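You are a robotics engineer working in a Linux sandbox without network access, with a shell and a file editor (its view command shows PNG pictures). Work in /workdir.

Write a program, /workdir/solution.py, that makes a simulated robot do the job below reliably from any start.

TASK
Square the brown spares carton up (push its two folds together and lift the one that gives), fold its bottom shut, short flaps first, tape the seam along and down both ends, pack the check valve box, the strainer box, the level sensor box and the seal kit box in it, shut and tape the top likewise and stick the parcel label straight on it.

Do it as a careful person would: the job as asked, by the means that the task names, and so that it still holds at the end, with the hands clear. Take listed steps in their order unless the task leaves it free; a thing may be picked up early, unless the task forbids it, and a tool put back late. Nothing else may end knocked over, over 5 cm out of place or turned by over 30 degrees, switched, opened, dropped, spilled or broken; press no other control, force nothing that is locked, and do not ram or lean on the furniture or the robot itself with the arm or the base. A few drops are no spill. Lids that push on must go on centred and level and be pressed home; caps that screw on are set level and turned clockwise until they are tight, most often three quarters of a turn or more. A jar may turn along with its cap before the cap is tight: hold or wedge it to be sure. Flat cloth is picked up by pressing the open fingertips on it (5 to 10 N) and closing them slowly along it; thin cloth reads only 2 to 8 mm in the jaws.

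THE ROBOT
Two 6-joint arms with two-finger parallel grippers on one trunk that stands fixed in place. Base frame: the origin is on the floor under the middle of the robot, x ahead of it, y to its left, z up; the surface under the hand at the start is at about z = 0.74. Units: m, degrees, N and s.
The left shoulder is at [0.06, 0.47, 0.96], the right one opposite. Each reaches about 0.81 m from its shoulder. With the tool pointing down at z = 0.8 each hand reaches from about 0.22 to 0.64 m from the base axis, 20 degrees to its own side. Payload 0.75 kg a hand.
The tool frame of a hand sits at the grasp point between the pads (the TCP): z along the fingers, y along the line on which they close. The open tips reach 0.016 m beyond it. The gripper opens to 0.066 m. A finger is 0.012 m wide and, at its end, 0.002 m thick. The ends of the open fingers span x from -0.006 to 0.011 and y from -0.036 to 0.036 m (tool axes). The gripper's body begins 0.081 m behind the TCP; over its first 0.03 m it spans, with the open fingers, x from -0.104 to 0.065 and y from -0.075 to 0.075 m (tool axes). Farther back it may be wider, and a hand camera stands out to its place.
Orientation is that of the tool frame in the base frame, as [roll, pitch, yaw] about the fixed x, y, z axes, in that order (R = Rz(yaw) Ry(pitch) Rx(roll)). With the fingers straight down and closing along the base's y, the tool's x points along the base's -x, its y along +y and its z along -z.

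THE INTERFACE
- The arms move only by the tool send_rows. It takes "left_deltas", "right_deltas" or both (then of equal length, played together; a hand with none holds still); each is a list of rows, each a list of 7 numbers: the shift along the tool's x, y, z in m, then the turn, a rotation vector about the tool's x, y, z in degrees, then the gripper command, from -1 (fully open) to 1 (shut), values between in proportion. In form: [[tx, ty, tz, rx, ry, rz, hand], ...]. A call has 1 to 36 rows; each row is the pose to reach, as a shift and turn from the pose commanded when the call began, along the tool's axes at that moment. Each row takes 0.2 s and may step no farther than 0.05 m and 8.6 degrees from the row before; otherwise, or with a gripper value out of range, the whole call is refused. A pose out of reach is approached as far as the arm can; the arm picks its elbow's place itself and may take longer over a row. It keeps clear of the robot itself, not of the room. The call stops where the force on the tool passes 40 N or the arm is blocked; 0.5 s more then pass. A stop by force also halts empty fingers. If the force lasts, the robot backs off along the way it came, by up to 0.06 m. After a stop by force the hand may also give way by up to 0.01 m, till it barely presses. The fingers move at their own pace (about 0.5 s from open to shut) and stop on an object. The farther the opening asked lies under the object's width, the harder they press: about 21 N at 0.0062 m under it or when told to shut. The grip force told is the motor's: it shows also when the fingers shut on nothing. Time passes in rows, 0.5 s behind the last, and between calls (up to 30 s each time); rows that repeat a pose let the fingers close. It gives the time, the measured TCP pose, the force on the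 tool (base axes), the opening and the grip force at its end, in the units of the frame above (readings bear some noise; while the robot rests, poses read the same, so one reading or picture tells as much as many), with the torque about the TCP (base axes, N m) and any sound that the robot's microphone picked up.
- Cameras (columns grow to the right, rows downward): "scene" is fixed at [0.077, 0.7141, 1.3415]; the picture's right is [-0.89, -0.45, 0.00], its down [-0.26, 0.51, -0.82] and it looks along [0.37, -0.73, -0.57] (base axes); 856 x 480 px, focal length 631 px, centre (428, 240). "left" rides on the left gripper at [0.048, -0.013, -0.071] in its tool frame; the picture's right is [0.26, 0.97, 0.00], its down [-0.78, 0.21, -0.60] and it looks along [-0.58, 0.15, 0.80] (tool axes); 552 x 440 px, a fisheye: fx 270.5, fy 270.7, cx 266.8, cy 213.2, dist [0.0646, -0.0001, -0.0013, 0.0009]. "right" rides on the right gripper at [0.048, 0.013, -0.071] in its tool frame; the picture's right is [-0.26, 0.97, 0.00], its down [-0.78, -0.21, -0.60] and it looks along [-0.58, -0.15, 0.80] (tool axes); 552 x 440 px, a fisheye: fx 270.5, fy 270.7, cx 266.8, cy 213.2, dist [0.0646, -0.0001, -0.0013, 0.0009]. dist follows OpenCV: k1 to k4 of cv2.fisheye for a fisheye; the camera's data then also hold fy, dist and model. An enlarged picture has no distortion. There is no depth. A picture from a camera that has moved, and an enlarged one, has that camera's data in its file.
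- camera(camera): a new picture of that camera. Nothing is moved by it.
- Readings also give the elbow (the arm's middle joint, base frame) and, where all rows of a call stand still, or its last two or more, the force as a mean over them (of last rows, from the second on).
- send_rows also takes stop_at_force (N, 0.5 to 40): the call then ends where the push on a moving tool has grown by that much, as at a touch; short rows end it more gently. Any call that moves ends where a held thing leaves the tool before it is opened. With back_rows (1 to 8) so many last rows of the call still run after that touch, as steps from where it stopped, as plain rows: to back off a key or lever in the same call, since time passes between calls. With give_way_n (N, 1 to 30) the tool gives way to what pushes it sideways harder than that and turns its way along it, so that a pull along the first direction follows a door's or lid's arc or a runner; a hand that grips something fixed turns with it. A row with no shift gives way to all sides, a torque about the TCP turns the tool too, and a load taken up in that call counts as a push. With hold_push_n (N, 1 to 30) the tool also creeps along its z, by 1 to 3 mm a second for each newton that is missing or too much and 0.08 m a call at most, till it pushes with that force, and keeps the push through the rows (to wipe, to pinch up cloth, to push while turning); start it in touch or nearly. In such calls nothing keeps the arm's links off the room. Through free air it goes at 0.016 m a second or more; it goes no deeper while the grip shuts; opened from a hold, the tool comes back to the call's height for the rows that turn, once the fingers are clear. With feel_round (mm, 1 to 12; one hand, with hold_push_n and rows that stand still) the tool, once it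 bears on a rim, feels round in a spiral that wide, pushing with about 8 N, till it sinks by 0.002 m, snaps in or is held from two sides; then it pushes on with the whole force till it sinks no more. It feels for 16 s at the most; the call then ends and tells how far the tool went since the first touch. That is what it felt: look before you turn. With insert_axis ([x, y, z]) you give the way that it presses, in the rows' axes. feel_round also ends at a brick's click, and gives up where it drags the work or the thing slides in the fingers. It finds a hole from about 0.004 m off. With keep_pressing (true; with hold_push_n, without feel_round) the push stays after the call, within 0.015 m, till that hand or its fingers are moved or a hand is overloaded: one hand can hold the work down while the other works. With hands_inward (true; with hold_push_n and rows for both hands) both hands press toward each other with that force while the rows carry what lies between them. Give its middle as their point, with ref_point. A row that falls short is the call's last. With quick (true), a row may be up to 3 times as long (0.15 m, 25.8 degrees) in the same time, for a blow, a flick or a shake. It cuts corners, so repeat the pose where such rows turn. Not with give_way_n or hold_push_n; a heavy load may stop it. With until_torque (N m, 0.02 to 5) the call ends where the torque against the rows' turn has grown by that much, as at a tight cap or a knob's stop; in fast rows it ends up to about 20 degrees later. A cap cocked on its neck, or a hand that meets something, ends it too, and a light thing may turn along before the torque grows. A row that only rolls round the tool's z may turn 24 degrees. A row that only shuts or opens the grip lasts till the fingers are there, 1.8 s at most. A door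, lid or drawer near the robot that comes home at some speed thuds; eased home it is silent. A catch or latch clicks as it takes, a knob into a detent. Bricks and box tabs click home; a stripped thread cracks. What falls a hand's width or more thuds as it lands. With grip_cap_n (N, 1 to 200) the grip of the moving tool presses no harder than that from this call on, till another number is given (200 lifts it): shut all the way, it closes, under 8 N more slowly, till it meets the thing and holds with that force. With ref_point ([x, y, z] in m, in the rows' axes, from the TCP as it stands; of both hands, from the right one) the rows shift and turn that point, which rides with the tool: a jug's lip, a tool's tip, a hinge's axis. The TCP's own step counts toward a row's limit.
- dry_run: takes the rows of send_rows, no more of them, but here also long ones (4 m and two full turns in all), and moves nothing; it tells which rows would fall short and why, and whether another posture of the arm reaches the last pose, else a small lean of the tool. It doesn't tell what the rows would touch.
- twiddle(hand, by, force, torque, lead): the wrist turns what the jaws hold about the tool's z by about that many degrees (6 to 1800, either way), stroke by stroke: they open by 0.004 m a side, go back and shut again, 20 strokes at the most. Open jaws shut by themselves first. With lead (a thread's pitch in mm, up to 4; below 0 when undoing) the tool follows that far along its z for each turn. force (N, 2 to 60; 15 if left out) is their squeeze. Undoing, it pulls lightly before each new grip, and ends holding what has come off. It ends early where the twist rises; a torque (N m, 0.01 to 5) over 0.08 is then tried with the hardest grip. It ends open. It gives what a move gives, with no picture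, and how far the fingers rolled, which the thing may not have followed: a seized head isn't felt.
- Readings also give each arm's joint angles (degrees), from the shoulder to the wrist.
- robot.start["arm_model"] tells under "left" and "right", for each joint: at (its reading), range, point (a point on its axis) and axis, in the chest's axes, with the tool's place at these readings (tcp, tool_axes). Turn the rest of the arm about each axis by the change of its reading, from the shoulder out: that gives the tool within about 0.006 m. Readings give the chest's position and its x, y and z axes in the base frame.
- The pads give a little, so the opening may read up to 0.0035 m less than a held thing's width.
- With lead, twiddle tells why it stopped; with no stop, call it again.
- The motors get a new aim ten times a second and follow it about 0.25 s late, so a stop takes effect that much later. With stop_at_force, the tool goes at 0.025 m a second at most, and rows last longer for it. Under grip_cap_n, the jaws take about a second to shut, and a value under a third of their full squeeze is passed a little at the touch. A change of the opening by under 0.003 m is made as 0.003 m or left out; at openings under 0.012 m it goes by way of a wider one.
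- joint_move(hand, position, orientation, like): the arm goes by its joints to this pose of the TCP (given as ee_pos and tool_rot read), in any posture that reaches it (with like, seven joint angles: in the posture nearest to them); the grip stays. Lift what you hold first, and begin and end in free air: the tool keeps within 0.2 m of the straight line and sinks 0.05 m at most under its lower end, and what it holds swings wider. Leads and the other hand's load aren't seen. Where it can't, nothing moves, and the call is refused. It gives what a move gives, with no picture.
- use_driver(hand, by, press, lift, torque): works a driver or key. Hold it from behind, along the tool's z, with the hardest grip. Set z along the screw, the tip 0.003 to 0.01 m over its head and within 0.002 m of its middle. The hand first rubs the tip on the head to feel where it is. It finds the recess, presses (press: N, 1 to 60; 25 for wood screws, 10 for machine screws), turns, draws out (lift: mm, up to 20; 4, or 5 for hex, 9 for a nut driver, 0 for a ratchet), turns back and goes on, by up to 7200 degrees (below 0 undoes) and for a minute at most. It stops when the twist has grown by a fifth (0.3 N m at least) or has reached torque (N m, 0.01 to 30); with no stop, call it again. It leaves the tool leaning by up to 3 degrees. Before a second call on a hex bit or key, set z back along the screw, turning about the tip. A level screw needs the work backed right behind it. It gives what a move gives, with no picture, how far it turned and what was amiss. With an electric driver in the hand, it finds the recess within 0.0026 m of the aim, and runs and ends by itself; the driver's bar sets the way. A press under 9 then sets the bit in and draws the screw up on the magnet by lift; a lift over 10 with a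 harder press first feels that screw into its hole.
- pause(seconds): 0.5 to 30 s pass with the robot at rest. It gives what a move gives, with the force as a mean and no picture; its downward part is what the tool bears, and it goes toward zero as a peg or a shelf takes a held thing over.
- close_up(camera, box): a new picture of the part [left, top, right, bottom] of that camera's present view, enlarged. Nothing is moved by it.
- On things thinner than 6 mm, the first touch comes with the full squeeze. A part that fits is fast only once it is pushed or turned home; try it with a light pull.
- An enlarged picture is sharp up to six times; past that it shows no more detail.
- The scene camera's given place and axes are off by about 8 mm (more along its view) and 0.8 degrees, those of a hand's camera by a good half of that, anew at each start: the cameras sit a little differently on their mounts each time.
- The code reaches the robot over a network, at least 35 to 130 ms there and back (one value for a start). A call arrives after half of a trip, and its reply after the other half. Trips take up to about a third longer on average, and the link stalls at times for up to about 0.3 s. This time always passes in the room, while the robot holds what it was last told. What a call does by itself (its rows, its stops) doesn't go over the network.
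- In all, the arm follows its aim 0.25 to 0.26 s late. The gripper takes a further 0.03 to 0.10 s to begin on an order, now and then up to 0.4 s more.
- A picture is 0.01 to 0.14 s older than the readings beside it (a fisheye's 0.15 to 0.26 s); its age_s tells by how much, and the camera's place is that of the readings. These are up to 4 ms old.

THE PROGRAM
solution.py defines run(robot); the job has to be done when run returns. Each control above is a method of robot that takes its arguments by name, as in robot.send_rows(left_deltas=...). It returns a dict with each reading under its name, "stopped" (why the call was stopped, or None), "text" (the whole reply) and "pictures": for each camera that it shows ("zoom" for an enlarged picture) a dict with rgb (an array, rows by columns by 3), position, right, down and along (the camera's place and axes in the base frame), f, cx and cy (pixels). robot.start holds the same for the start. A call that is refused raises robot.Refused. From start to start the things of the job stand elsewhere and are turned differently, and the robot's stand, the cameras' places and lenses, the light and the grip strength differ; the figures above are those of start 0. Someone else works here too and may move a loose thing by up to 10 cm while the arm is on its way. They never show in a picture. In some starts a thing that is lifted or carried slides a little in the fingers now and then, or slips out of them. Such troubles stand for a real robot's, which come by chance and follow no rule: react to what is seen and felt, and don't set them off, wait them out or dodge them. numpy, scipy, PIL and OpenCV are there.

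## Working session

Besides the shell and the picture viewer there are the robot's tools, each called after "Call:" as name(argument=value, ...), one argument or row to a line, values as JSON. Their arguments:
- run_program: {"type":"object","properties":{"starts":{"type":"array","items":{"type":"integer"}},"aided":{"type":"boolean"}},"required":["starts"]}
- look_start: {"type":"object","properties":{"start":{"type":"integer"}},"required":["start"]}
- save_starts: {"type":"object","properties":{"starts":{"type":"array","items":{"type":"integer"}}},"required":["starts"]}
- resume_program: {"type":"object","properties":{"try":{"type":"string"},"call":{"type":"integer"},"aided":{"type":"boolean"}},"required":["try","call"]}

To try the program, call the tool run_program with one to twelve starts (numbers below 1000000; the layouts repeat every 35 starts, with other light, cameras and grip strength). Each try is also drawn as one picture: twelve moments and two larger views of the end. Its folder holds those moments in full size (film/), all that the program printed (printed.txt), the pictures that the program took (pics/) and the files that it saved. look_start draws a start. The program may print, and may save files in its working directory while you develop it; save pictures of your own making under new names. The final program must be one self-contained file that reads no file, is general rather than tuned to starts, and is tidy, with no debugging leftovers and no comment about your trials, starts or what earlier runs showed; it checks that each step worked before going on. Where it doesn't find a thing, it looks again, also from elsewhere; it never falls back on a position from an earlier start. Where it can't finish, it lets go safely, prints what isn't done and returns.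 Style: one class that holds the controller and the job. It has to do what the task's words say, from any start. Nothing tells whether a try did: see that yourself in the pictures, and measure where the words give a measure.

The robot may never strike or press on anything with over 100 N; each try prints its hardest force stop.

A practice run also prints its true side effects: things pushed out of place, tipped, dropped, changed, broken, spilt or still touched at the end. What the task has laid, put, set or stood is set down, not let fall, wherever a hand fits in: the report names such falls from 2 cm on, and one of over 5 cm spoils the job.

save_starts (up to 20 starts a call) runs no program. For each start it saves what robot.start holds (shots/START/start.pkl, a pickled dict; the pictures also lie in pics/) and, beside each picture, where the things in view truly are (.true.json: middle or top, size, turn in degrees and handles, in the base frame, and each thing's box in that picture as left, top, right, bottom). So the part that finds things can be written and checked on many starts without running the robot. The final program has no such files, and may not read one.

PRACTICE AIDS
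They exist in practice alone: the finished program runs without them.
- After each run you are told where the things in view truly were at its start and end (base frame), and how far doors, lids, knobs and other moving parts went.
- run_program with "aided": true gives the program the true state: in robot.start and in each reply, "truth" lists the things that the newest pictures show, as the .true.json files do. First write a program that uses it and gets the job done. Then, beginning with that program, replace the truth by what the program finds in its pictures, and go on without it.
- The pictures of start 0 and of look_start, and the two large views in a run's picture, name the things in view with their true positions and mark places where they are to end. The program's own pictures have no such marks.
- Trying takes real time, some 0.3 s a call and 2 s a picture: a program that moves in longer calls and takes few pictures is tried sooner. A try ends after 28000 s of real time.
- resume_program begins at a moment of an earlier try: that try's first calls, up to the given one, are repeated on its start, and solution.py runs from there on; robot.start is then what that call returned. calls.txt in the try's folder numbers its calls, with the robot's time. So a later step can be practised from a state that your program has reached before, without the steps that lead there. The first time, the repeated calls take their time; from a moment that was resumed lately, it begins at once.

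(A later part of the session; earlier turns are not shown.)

View /workdir/tmp/m.png

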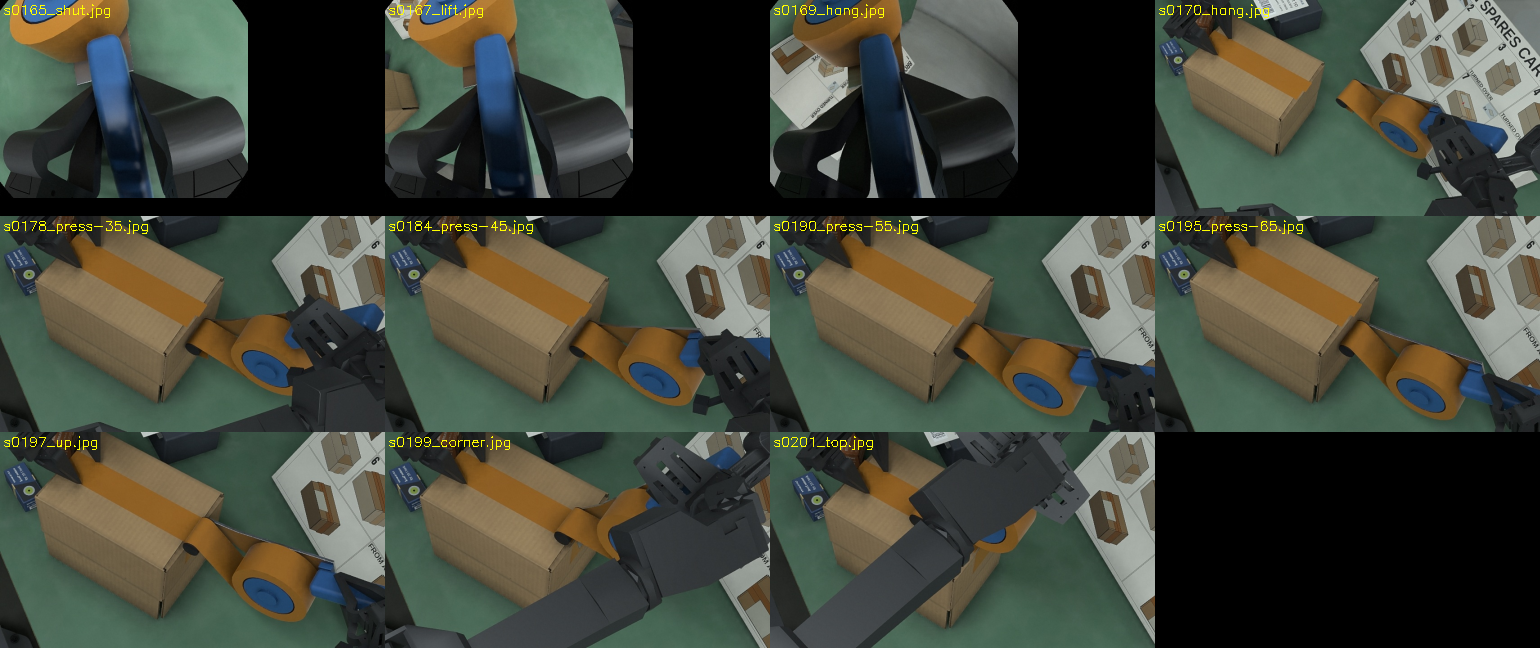

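```bash
cd /workdir && ls -la . src dev && cat src/00_geom.py
```

```text
.:
total 944
drwxr-xr-x  9 agent agent   4096 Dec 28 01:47 .
drwxr-xr-x 22 root  root    4096 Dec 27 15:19 ..
drwxr-xr-x  2 agent agent   4096 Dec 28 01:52 dev
-rwxr-xr-x  1 agent agent     70 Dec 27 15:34 last
-rwxr-xr-x  1 agent agent    145 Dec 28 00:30 lg
-rwxr-xr-x  1 agent agent    118 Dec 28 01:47 lg2
-rwxr-xr-x  1 agent agent    727 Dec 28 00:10 mk
-rwxr-xr-x  1 agent agent    301 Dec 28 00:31 mt
drwxr-xr-x  2 agent agent   4096 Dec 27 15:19 pics
drwxr-xr-x 43 agent agent   4096 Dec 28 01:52 runs
drwxr-xr-x 37 agent agent   4096 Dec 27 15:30 shots
-rw-r--r--  1 agent agent 895169 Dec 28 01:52 solution.py
drwxr-xr-x  2 agent agent   4096 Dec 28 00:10 src
drwxr-xr-x  3 agent agent   4096 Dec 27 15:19 start0
drwxr-xr-x  3 agent agent   4096 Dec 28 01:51 tmp
-rw-r--r--  1 agent agent    974 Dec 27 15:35 tools_montage.py

dev:
total 140
drwxr-xr-x 2 agent agent 4096 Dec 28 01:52 .
drwxr-xr-x 9 agent agent 4096 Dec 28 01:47 ..
-rw-r--r-- 1 agent agent  349 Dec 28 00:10 an.py
-rw-r--r-- 1 agent agent  773 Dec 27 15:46 an_base.py
-rw-r--r-- 1 agent agent 3143 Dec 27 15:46 an_cal.py
-rw-r--r-- 1 agent agent 3976 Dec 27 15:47 an_cal2.py
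-rw-r--r-- 1 agent agent 1353 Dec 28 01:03 an_tape.py
-rw-r--r-- 1 agent agent 1486 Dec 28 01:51 an_tape2.py
-rw-r--r-- 1 agent agent 9002 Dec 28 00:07 base.py
-rw-r--r-- 1 agent agent 1707 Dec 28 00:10 consts.py
-rw-r--r-- 1 agent agent 4420 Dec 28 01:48 devtail.py
-rw-r--r-- 1 agent agent 1628 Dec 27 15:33 e1.py
-rw-r--r-- 1 agent agent 1174 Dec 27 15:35 e2.py
-rw-r--r-- 1 agent agent 2347 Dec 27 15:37 e3.py
-rw-r--r-- 1 agent agent 1560 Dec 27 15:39 e4.py
-rw-r--r-- 1 agent agent 1653 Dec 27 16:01 e5.py
-rw-r--r-- 1 agent agent 3401 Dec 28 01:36 mock.py
-rw-r--r-- 1 agent agent 1410 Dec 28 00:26 plot_lay.py
-rw-r--r-- 1 agent agent 2391 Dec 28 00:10 x1.py
-rw-r--r-- 1 agent agent 4857 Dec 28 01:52 x10.py
-rw-r--r-- 1 agent agent  903 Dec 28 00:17 x2.py
-rw-r--r-- 1 agent agent 4162 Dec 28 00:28 x3.py
-rw-r--r-- 1 agent agent 3320 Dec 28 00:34 x4.py
-rw-r--r-- 1 agent agent 5784 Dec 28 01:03 x5.py
-rw-r--r-- 1 agent agent 3010 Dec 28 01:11 x6.py
-rw-r--r-- 1 agent agent 3210 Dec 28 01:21 x7.py
-rw-r--r-- 1 agent agent 2223 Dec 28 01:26 x8.py
-rw-r--r-- 1 agent agent 8186 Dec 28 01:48 x9.py

src:
total 28
drwxr-xr-x 2 agent agent 4096 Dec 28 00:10 .
drwxr-xr-x 9 agent agent 4096 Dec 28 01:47 ..
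-rw-r--r-- 1 agent agent 7982 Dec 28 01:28 00_geom.py
-rw-r--r-- 1 agent agent 9605 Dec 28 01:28 20_motion.py
"""Erects, tapes, packs and labels a carton with two soft arms."""
import cv2
import numpy as np
from scipy.ndimage import map_coordinates
from scipy.optimize import least_squares
from scipy.spatial.transform import Rotation

TABLE = 0.74
UP = np.array([0.0, 0.0, 1.0])
SIDE = {"left": 1, "right": -1}
LOW = np.array([-175.0, -104, 2, -175, -105, -175])
HIGH = np.array([175.0, 70, 178, 175, 126, 175])
GIVE = np.array([0.6, 0.21, 0.25, 0.6, 0.5, 0.6])
JAW = 0.066


class Trouble(Exception):
    """A step could not be done."""


# ---------------------------------------------------------------- geometry

def vec(*values):
    return np.array(values, float)


def unit(v):
    v = np.asarray(v, float)
    return v / np.linalg.norm(v, axis=-1, keepdims=True)


def sin(degrees):
    return np.sin(np.radians(degrees))


def cos(degrees):
    return np.cos(np.radians(degrees))


def heading(v):
    return np.degrees(np.arctan2(v[1], v[0]))


def wrap(degrees, period=360):
    return (degrees + period / 2) % period - period / 2


def rx(degrees):
    c, s = cos(degrees), sin(degrees)
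    return np.array([[1, 0, 0], [0, c, -s], [0, s, c]])


def ry(degrees):
    c, s = cos(degrees), sin(degrees)
    return np.array([[c, 0, s], [0, 1, 0], [-s, 0, c]])


def rz(degrees):
    c, s = cos(degrees), sin(degrees)
    return np.array([[c, -s, 0], [s, c, 0], [0, 0, 1]])


def turn(rotvec):
    return cv2.Rodrigues(np.radians(np.asarray(rotvec, float)))[0]


def turn_of(matrix):
    return Rotation.from_matrix(matrix[:3, :3]).as_rotvec(degrees=True)


def pose(position=(0, 0, 0), matrix=None):
    frame = np.eye(4)
    frame[:3, 3] = position
    if matrix is not None:
        frame[:3, :3] = matrix
    return frame


def inv(frame):
    return pose(-frame[:3, :3].T @ frame[:3, 3], frame[:3, :3].T)


def carry(frame, points):
    return np.asarray(points, float) @ frame[:3, :3].T + frame[:3, 3]


def shifted(frame, by):
    return pose(frame[:3, 3] + np.asarray(by, float), frame[:3, :3])


def blend(a, b, share):
    return pose(a[:3, 3] + (b[:3, 3] - a[:3, 3]) * share,
                a[:3, :3] @ turn(turn_of(inv(a) @ b) * share))


def aim(z, x=None, y=None):
    """Axes with the given z, and with x or y as near to the given one as can be."""
    z = unit(z)
    x = unit(np.cross(y, z)) if x is None else unit(x - z * (np.asarray(x) @ z))
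    return np.column_stack([x, np.cross(z, x), z])


def tool_at(place, matrix, point=(0, 0, 0)):
    """The tool pose that brings a point of the tool to a place."""
    return pose(np.asarray(place, float) - matrix @ np.asarray(point, float), matrix)


# -------------------------------------------------------------- kinematics

def links(hand, q):
    """Tool pose, joint axes and joint places at the joint angles q."""
    s = SIDE[hand]
    waist = rz(-s * q[0])
    upper = waist @ ry(q[1])
    fore = upper @ ry(q[2])
    rolled = fore @ rz(-s * q[3])
    bent = rolled @ ry(q[4])
    shoulder = vec(0.06, 0.47 * s, 0.96)
    elbow = shoulder + upper @ vec(0.06, 0, 0.3)
    wrist = elbow + 0.3 * fore[:, 2]
    tool = pose(wrist + 0.2 * bent[:, 2], bent @ rz(-s * q[5]))
    axes = [-s * UP, waist[:, 1], waist[:, 1], -s * fore[:, 2], rolled[:, 1], -s * bent[:, 2]]
    return tool, np.array(axes), np.array([shoulder, shoulder, elbow, wrist, wrist, wrist])


def forward(hand, q):
    return links(hand, q)[0]


def inverse(hand, tool, near=None, margin=3.0):
    """Joint angles for a tool pose (the wrist posture nearest to near), or None."""
    s = SIDE[hand]
    w = tool[:3, 3] - 0.2 * tool[:3, 2] - vec(0.06, 0.47 * s, 0.96)
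    out, far, upper = np.hypot(w[0], w[1]), np.linalg.norm(w), np.hypot(0.06, 0.3)
    if not 0.1 < far < 0.602:
        return None
    lean = np.degrees(np.arctan2(out, w[2]) - np.arccos((far ** 2 + upper ** 2 - 0.09) / (2 * far * upper)))
    q1, q2 = -s * heading(w), lean - heading((0.3, 0.06))
    q3 = heading((w[2] - upper * cos(lean), out - upper * sin(lean))) % 360 - q2
    m = (rz(-s * q1) @ ry(q2 + q3)).T @ tool[:3, :3]
    q4, q6 = -s * heading(m[:2, 2]), -s * heading((-m[2, 0], m[2, 1]))
    q5 = np.degrees(np.arccos(np.clip(m[2, 2], -1, 1)))
    both = [vec(q1, q2, q3, wrap(q4), q5, wrap(q6)), vec(q1, q2, q3, wrap(q4 + 180), -q5, wrap(q6 + 180))]
    if near is None:
        q = min(both, key=lambda q: abs(q[3]))
    else:
        q = min(both, key=lambda q: np.abs(q - near)[3:5].sum())
    return q if (q > LOW + margin).all() and (q < HIGH - margin).all() else None


def weight_torques(hand, q, load=None):
    """Torque of the arm's own weight, and of a load (mass, place in the tool), on each joint."""
    tool, axes, places = links(hand, q)
    shoulder, elbow, wrist = places[1:4]
    masses = [(1, 0.80, shoulder + 0.65 * (elbow - shoulder)), (2, 0.32, elbow + 0.35 * (wrist - elbow)),
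              (3, 0.41, elbow + 0.85 * (wrist - elbow)), (4, 0.12, carry(tool, (0, 0, -0.15))),
              (5, 0.55, carry(tool, (-0.015, 0, -0.1)))]
    if load is not None:
        masses.append((5, load[0], carry(tool, load[1])))
    torques = np.zeros(6)
    for last, mass, place in masses:
        lever = place - places[:last + 1]
        torques[:last + 1] += 9.81 * mass * (axes[:last + 1, 1] * lever[:, 0] - axes[:last + 1, 0] * lever[:, 1])
    return torques


def push_torques(hand, q, force, point=(0, 0, 0)):
    """The joint torques with which a point of the tool exerts a force."""
    tool, axes, places = links(hand, q)
    return (axes * np.cross(carry(tool, point) - places, force)).sum(1)


def hand_points(opening=JAW):
    """Outermost points of the gripper in the tool frame."""
    points = []
    for s in (-1, 1):
        points += [(x, s * (opening / 2 + 0.002), 0.016) for x in (-0.006, 0.008)]
        points += [(x, s * (opening / 2 + y), -0.058) for x in (-0.031, 0.028) for y in (0.006, 0.028)]
        points += [(x, s * (opening / 2 + y), -0.02) for x in (-0.018, 0.018) for y in (0.003, 0.014)]
        points += [(x, s * 0.075, z) for x in (-0.025, 0.025) for z in (-0.078, -0.105)]
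        points += [(x, s * 0.025, z) for x in (0.04, 0.065) for z in (-0.07, -0.095)]
        points += [(x, s * 0.022, z) for x in (-0.115, -0.06) for z in (-0.088, -0.135)]
        points += [(x, s * 0.035, z) for x in (-0.035, 0.035) for z in (-0.15, -0.22)]
    return np.array(points)


# ----------------------------------------------------------------- cameras

def project(view, points):
    local = (np.asarray(points, float) - view["pose"][:3, 3]) @ view["pose"][:3, :3]
    if view.get("model") == "fisheye":
        out = np.hypot(local[..., 0], local[..., 1]) + 1e-12
        angle = np.arctan2(out, local[..., 2])
        scale = angle * np.polyval([*view["dist"][::-1], 1], angle ** 2) / out
    else:
        scale = 1 / np.maximum(local[..., 2], 1e-3)
    return local[..., :2] * scale[..., None] * (view["f"], view.get("fy", view["f"])) + (view["cx"], view["cy"])


def rays(view, pixels):
    flat = (np.asarray(pixels, float) - (view["cx"], view["cy"])) / (view["f"], view.get("fy", view["f"]))
    depth = np.ones(flat.shape[:-1])
    if view.get("model") == "fisheye":
        angle = out = np.linalg.norm(flat, axis=-1) + 1e-12
        for _ in range(8):
            angle = out / np.polyval([*view["dist"][::-1], 1], angle ** 2)
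        flat, depth = flat * (np.sin(angle) / out)[..., None], np.cos(angle)
    return unit(np.concatenate([flat, depth[..., None]], -1)) @ view["pose"][:3, :3].T


def on_level(view, pixels, height):
    ray, eye = rays(view, pixels), view["pose"][:3, 3]
    return eye + ray * ((height - eye[2]) / np.minimum(ray[..., 2], -0.02))[..., None]


def camera_pose(picture):
    axes = np.column_stack([picture["right"], picture["down"], picture["along"]])
    return pose(picture["position"], Rotation.from_matrix(axes).as_matrix())


def nudge(values):
    """A small pose from a shift in mm and a turn in degrees."""
    return pose(np.asarray(values[:3]) / 1000, turn(values[3:6]))
```

```bash
cd /workdir && cat src/20_motion.py && cat dev/devtail.py && cat mk lg lg2 mt
```

```text
# --------------------------------------------------------------- the robot

class CartonPacker:
    """The controller of both arms, and the job."""

    def __init__(self, robot):
        self.robot = robot
        self.reading = robot.start
        self.offset = {hand: np.zeros(6) for hand in SIDE}
        self.flex = {hand: vec(0, 0, -0.1, -0.1, -0.1, 0) for hand in SIDE}
        self.mount = {hand: inv(self.read_pose(hand)) @ camera_pose(robot.start["pictures"][hand]) for hand in SIDE}
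        self.mount_error = {hand: np.eye(4) for hand in SIDE}
        self.scene_error = np.eye(4)
        self.load = {hand: None for hand in SIDE}
        self.gap = {hand: JAW for hand in SIDE}
        self.push = {hand: np.zeros(3) for hand in SIDE}
        self.tip = {hand: np.zeros(3) for hand in SIDE}
        self.command = {hand: self.read_pose(hand) for hand in SIDE}
        self.goal = {hand: self.joints(hand) for hand in SIDE}
        self.drag = {hand: np.zeros(6) for hand in SIDE}
        self.trim = {hand: np.zeros(6) for hand in SIDE}
        self.adrift = {hand: True for hand in SIDE}

    # ---- readings

    def call(self, name, **arguments):
        reply = getattr(self.robot, name)(**arguments)
        self.reading = {**self.reading, **reply}
        return reply

    def read_pose(self, hand):
        axes = Rotation.from_euler("xyz", self.reading[hand + "_tool_rot"], degrees=True)
        return pose(self.reading[hand + "_ee_pos"], axes.as_matrix())

    def read_joints(self, hand):
        return np.delete(np.array(self.reading[hand + "_joint angles"], float), 2)

    def joint_error(self, hand, q):
        return self.offset[hand] + self.flex[hand] * weight_torques(hand, q, self.load[hand])

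    def joints(self, hand):
        """The true joint angles, as far as the calibration knows them."""
        q = self.read_joints(hand)
        return q + self.joint_error(hand, q)

    def where(self, hand):
        return forward(hand, self.joints(hand))

    def aimed(self, hand):
        return forward(hand, self.goal[hand])

    def opening(self, hand):
        return self.reading[hand + "_opening"]

    # ---- motion

    def command_for(self, hand, q, drag, push=(0, 0, 0)):
        """The pose to ask for, so that the joints come to rest at q despite sag, friction and a push."""
        torques = weight_torques(hand, q, self.load[hand])
        sag = vec(0, 0.21, 0.08, 0.6, 0.25, 0) * torques
        friction = vec(0.13, 0.5 + 0.06 * torques[1], 0.25, 0.1, 0.15, 0.15)
        asked = q - self.joint_error(hand, q) - sag + friction * drag + self.trim[hand]
        asked += GIVE * push_torques(hand, q, push, self.tip[hand])
        asked[2] = max(asked[2], 19)
        return forward(hand, asked)

    def anchor(self, hand):
        """Makes the commanded pose known again, in free air."""
        self.goal[hand], self.trim[hand], self.drag[hand] = self.joints(hand), np.zeros(6), np.zeros(6)
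        self.joint_move(hand, self.goal[hand])

    def joint_move(self, hand, q):
        target = self.command_for(hand, q, 0)
        angles = Rotation.from_matrix(target[:3, :3]).as_euler("xyz", degrees=True)
        reply = self.call("joint_move", hand=hand, position=target[:3, 3].tolist(), orientation=angles.tolist(),
                          like=np.insert(q, 2, 0).tolist())
        self.command[hand], self.goal[hand], self.adrift[hand] = target, q, bool(reply["stopped"])

    def follow(self, paths, gaps=None, pushes=None, rest=0, **options):
        """Plays joint paths of one or both arms together. Tells whether they ran to their end.

        gaps are the jaws' openings: one value, or a list spread over the path.
        pushes are forces to exert; they build up along the path.
        """
        moving = max(len(path) for path in paths.values())
        count, steps = moving + rest, {hand: [] for hand in paths}
        for hand, path in paths.items():
            q, drag = self.goal[hand], self.drag[hand]
            gap = np.atleast_1d((gaps or {}).get(hand, self.gap[hand]))
            push = np.asarray((pushes or {}).get(hand, self.push[hand]), float)
            for i, goal in enumerate((list(path) + [path[-1]] * count)[:count]):
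                share = min((i + 1) / moving, 1)
                drag = np.clip(drag + (goal - q) / 0.4, -1, 1)
                force = self.push[hand] + (push - self.push[hand]) * share
                steps[hand].append((goal, drag, self.command_for(hand, goal, drag, force), force,
                                    np.interp(share, np.linspace(0, 1, len(gap)), gap)))
                q = goal
        for first in range(0, count, 36):
            if not self.send({hand: steps[hand][first:first + 36] for hand in paths}, options):
                return False
        return True

    def send(self, part, options):
        rows = {}
        for hand, steps in part.items():
            moves = [(inv(self.command[hand]) @ step[2], np.clip(1 - 2 * step[4] / JAW, -1, 1)) for step in steps]
            rows[hand + "_deltas"] = [[*map(float, (*move[:3, 3], *turn_of(move), grip))] for move, grip in moves]
        reply = self.call("send_rows", **rows, **options)
        for hand, steps in part.items():
            self.goal[hand], self.drag[hand], self.command[hand], self.push[hand], self.gap[hand] = steps[-1]
            if reply["stopped"]:
                self.command[hand], self.goal[hand] = self.read_pose(hand), self.joints(hand)
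                self.adrift[hand], self.push[hand] = True, np.zeros(3)
        return not reply["stopped"]

    def glide(self, left=None, right=None, step=0.02, twist=6.0, **options):
        """Moves the tools along straight lines through the given poses."""
        ways = {hand: way if isinstance(way, list) else [way]
                for hand, way in (("left", left), ("right", right)) if way is not None}
        legs = max(len(way) for way in ways.values())
        ways = {hand: [self.aimed(hand)] + (way + [way[-1]] * legs)[:legs] for hand, way in ways.items()}
        paths = {hand: [self.goal[hand]] for hand in ways}
        for leg in range(legs):
            moves = [inv(way[leg]) @ way[leg + 1] for way in ways.values()]
            count = max(max(np.linalg.norm(m[:3, 3]) / step, np.linalg.norm(turn_of(m)) / twist) for m in moves)
            count = max(1, int(np.ceil(count - 1e-6)))
            for hand, way in ways.items():
                for i in range(count):
                    q = inverse(hand, blend(way[leg], way[leg + 1], (i + 1) / count), paths[hand][-1], 1.5)
                    if q is None or np.abs(q - paths[hand][-1]).max() > 60:
                        raise Trouble(f"the {hand} hand cannot reach {way[leg + 1][:3, 3].round(3)}")
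                    paths[hand].append(q)
        return self.follow({hand: path[1:] for hand, path in paths.items()}, **options)

    def swing(self, left=None, right=None, step=0.03, twist=6.5, **options):
        """Moves the arms in free air straight through the given joint angles."""
        paths = {}
        for hand, way in (("left", left), ("right", right)):
            if way is None:
                continue
            if self.adrift[hand]:
                self.anchor(hand)
            self.trim[hand] = np.zeros(6)
            way = [self.goal[hand]] + (way if isinstance(way, list) else [way])
            paths[hand] = [q for a, b in zip(way, way[1:]) for q in self.joint_steps(hand, a, b, step, twist)]
        return self.follow(paths, **options)

    @staticmethod
    def joint_steps(hand, start, end, step, twist):
        probes = [forward(hand, start + (end - start) * share) for share in np.linspace(0, 1, 13)]
        moves = [inv(a) @ b for a, b in zip(probes, probes[1:])]
        count = 12 * max(max(np.linalg.norm(m[:3, 3]) / step, np.linalg.norm(turn_of(m)) / twist) for m in moves)
        count = int(np.ceil(max(count, np.abs(end - start).max() / 10, 1)))
        return [start + (end - start) * (i + 1) / count for i in range(count)]

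    def settle(self, *hands, within=0.002, rounds=3):
        """Trims the command, in free air, till the tools stand where they are aimed."""
        for _ in range(rounds):
            off = [hand for hand in hands
                   if np.linalg.norm(self.where(hand)[:3, 3] - self.aimed(hand)[:3, 3]) > within]
            if not off:
                break
            for hand in off:
                self.trim[hand] = np.clip(self.trim[hand] + 0.8 * (self.goal[hand] - self.joints(hand)), -1.5, 1.5)
            self.follow({hand: [self.goal[hand]] for hand in off}, rest=1)

    def jaws(self, left=None, right=None, **options):
        gaps = {hand: gap for hand, gap in (("left", left), ("right", right)) if gap is not None}
        self.follow({hand: [self.goal[hand]] for hand in gaps}, gaps, rest=3, **options)

    # ---- pictures

    def view_of(self, camera, picture):
        view = {key: picture[key] for key in ("rgb", "f", "fy", "cx", "cy", "dist", "model") if key in picture}
        view["camera"], view["told"] = camera, camera_pose(picture)
        if camera == "scene":
            view["pose"] = self.scene_error @ view["told"]
        else:
            view["q"], view["opening"] = self.read_joints(camera), self.opening(camera)
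            view["lens"] = inv(self.read_pose(camera) @ self.mount[camera]) @ view["told"]
            view["pose"] = self.where(camera) @ self.mount[camera] @ self.mount_error[camera] @ view["lens"]
        return view

    def look(self, camera):
        return self.view_of(camera, self.call("camera", camera=camera)["pictures"][camera])


# ======== development only
import time,signal,pickle,builtins,base64,zlib,traceback
np.set_printoptions(precision=4, suppress=True, linewidth=200)
_T0=time.time(); _LOG=[]
def log(*a):
    if not _LOG: _LOG.append(open('log.txt','w'))
    builtins.print(*a,file=_LOG[0],flush=True)
def keep(name,obj): pickle.dump(obj,open(name+'.pkl','wb'))
def thing(tr,n): return [t for t in tr if t['name']==n][0]
WATCH=[]
def brief(truth):
    o=[];c=''
    for t in truth or []:
        n=t['name'].replace('brown spares carton','C')
        if 'now' in t: o.append(f"{''.join(w[0] for w in n.split()[1:])}={t['now']:.0f}")
        elif n=='C': c+=f"C={t['centre']} yaw {t['yaw']} tilt {t['tilt']} "
        elif any(w in n for w in WATCH): c+=f"{n.split()[-1]}={t['centre']} y{t['yaw']} t{t['tilt']} "
    return c+' '.join(sorted(o))
class Dev(CartonPacker):
    n=0; limit=2400
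    def call(s,name,**kw):
        if time.time()-_T0>s.limit: raise SystemExit('watchdog')
        signal.alarm(400)
        r=super().call(name,**kw); s.n+=1
        if r.get('stopped'): log('STOP',s.n,r['stopped'])
        for k in r:
            if 'sound' in k or 'hear' in k: log('SOUND',s.n,r[k]); s.sounds=[*getattr(s,'sounds',[]),(k,r[k])]
        return r
    def show(s,tag='',*hands):
        for h in hands or SIDE:
            M=s.where(h); C=s.aimed(h)
            log(f"[{s.n}] {tag} {h[0]} p={M[:3,3].round(3)} e={np.round(1000*(M[:3,3]-C[:3,3])).astype(int)} a={turn_of(M@inv(C)).round(1)} F={np.round(s.reading[h+'_ft_force']).astype(int)} o={s.opening(h)} q={s.read_joints(h).round().astype(int)}")
    def snap(s,tag,X=None,half=.3,cam='scene'):
        if cam!='scene' or X is None: r=s.call('camera',camera=cam); p=r['pictures'][cam]
        else:
            v=s.scene0; u=project(v,X); hx=np.clip(half*v['f']/np.linalg.norm(X-v['pose'][:3,3]),72,420); hy=hx*.56
            x=np.clip(u[0],hx,856-hx); y=np.clip(u[1],hy,480-hy)
            r=s.call('close_up',camera='scene',box=[int(x-hx),int(y-hy),int(x+hx),int(y+hy)]); p=r['pictures']['zoom']
        cv2.imwrite(f's{s.n:04d}_{tag}.jpg',p['rgb'][...,::-1]); s.truth=r.get('truth'); log(f'    [{s.n}]',tag,brief(s.truth))
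        v=s.view_of(cam,p); keep(f's{s.n:04d}',(v,s.truth)); return v
    def mark(s,name):
        keep('state_'+name,{**{k:v for k,v in s.__dict__.items() if k not in('robot','reading')},'reading':{k:v for k,v in s.reading.items() if k not in('pictures','truth','text')}}); log('== mark',name,'call',s.n,'t',s.reading['time_s'],'wall',int(time.time()-_T0))
def begin(robot):
    signal.alarm(400)
    c=Dev.__new__(Dev)
    if STATE:
        c.__dict__.update(pickle.loads(zlib.decompress(base64.b64decode(STATE)))); c.robot=robot; c.reading={**c.reading,**robot.start}
        if not hasattr(c,'gap'): c.gap={h:(1-c.grip[h])*.033 for h in SIDE}; c.push={h:np.zeros(3) for h in SIDE}; c.tip={h:np.zeros(3) for h in SIDE}
    else:
        c.__init__(robot); c.scene0=c.view_of('scene',robot.start['pictures']['scene']); c.truth0=robot.start.get('truth')
        c.which=int(np.argmin([np.linalg.norm(np.array(p)-c.scene0['told'][:3,3]) for p in CAMS]))
        if c.which in CAL:
            for h in SIDE:
                b=np.array(CAL[c.which][h]); c.offset[h]=b[:6]; c.flex[h]=b[12:18]; c.mount_error[h]=nudge(b[6:12])
    return c
def peek(c,tag,X,w=170):
    u=project(c.scene0,X); h=int(w*.6); x=int(np.clip(u[0],w,856-w)); y=int(np.clip(u[1],h,480-h))
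    r=c.call('close_up',camera='scene',box=[x-w,y-h,x+w,y+h]); c.truth=r.get('truth'); log(f'    [{c.n}]',tag,brief(c.truth))
    cv2.imwrite(f's{c.n:04d}_{tag}.jpg',r['pictures']['zoom']['rgb'][...,::-1])
PARK=vec(-15,-10,80,0,90,0)
def gun_truth(c,guess):
    t=thing(c.truth,'blue tape gun')
    if 'handles' not in t: return guess
    d=np.array(t['handles'][0])-t['centre']
    def res(x):
        R=guess[:3,:3]@turn(x); h=np.hypot(*R[:2,0])
        return [*(1000*(R@vec(-.0935,-.017,0)-d)),wrap(heading(R[:,0])-t['yaw'])*h*2,2*(np.degrees(np.arccos(R[2,2]))-t['tilt']),*(x*.02)]
    return pose(t['centre'],guess[:3,:3]@turn(least_squares(res,np.zeros(3)).x))

import os; MOCK=bool(os.environ.get('MOCKRUN'))
def stand_truth(c):
    t=thing(c.truth,'brown spares carton'); w=[x['now'] for x in c.truth if x['name'].endswith(('left wall','right wall'))]; th=w[0] if w else 90
    R=rz(t['yaw']+180); return pose(vec(*t['centre'][:2],TABLE)+R@vec(-.075*cos(th),-.075*sin(th),0),R)
#!/usr/bin/env python3
# ./mk dev/exp.py [run state]  -> dev solution.py ;  ./mk final -> clean solution.py
import sys,glob,pickle,base64,zlib,os
os.chdir('/workdir')
src=''.join(open(f).read() for f in sorted(glob.glob('src/*.py')) if sys.argv[1]=='final' or '99_' not in f)
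if sys.argv[1]!='final':
    st=''
    if len(sys.argv)>2:
        raw=open(f'runs/{sys.argv[2]}/state_{sys.argv[3]}.pkl','rb').read(); st=base64.b64encode(zlib.compress(raw)).decode(); print('resume call',pickle.loads(raw)['n'])
    src+=open('dev/devtail.py').read()+open('dev/consts.py').read()+f'STATE={st!r}\nFROM={(sys.argv[3] if st else None)!r}\n'+open(sys.argv[1]).read()
compile(src,'solution.py','exec'); open('solution.py','w').write(src)
#!/bin/bash
# compact log of a run dir
cut -c1-${2:-200} runs/$1/log.txt | sed -E 's/[a-z]*f=-?0( |$)//g; s/bw=[0-9]+ //; s/ \(the readings.*//'
#!/bin/bash
grep -v "^    \[" runs/$1/log.txt | sed -E 's/grip \[.*\] \[/[/; s/ q=.*//; s/ +/ /g' | cut -c1-${2:-110}
#!/bin/bash
# mt RUN cols scale n1 n2 ...   montage of the numbered snapshots (all if none) -> tmp/m.png
D=runs/$1; c=$2; s=$3; shift 3; F=""
if [ $# -eq 0 ]; then F=$(ls $D/s*.jpg); else for n in "$@"; do F="$F $(ls $D/s$(printf %04d $n)_*.jpg)"; done; fi
python3 tools_montage.py $c $s tmp/m.png $F
```

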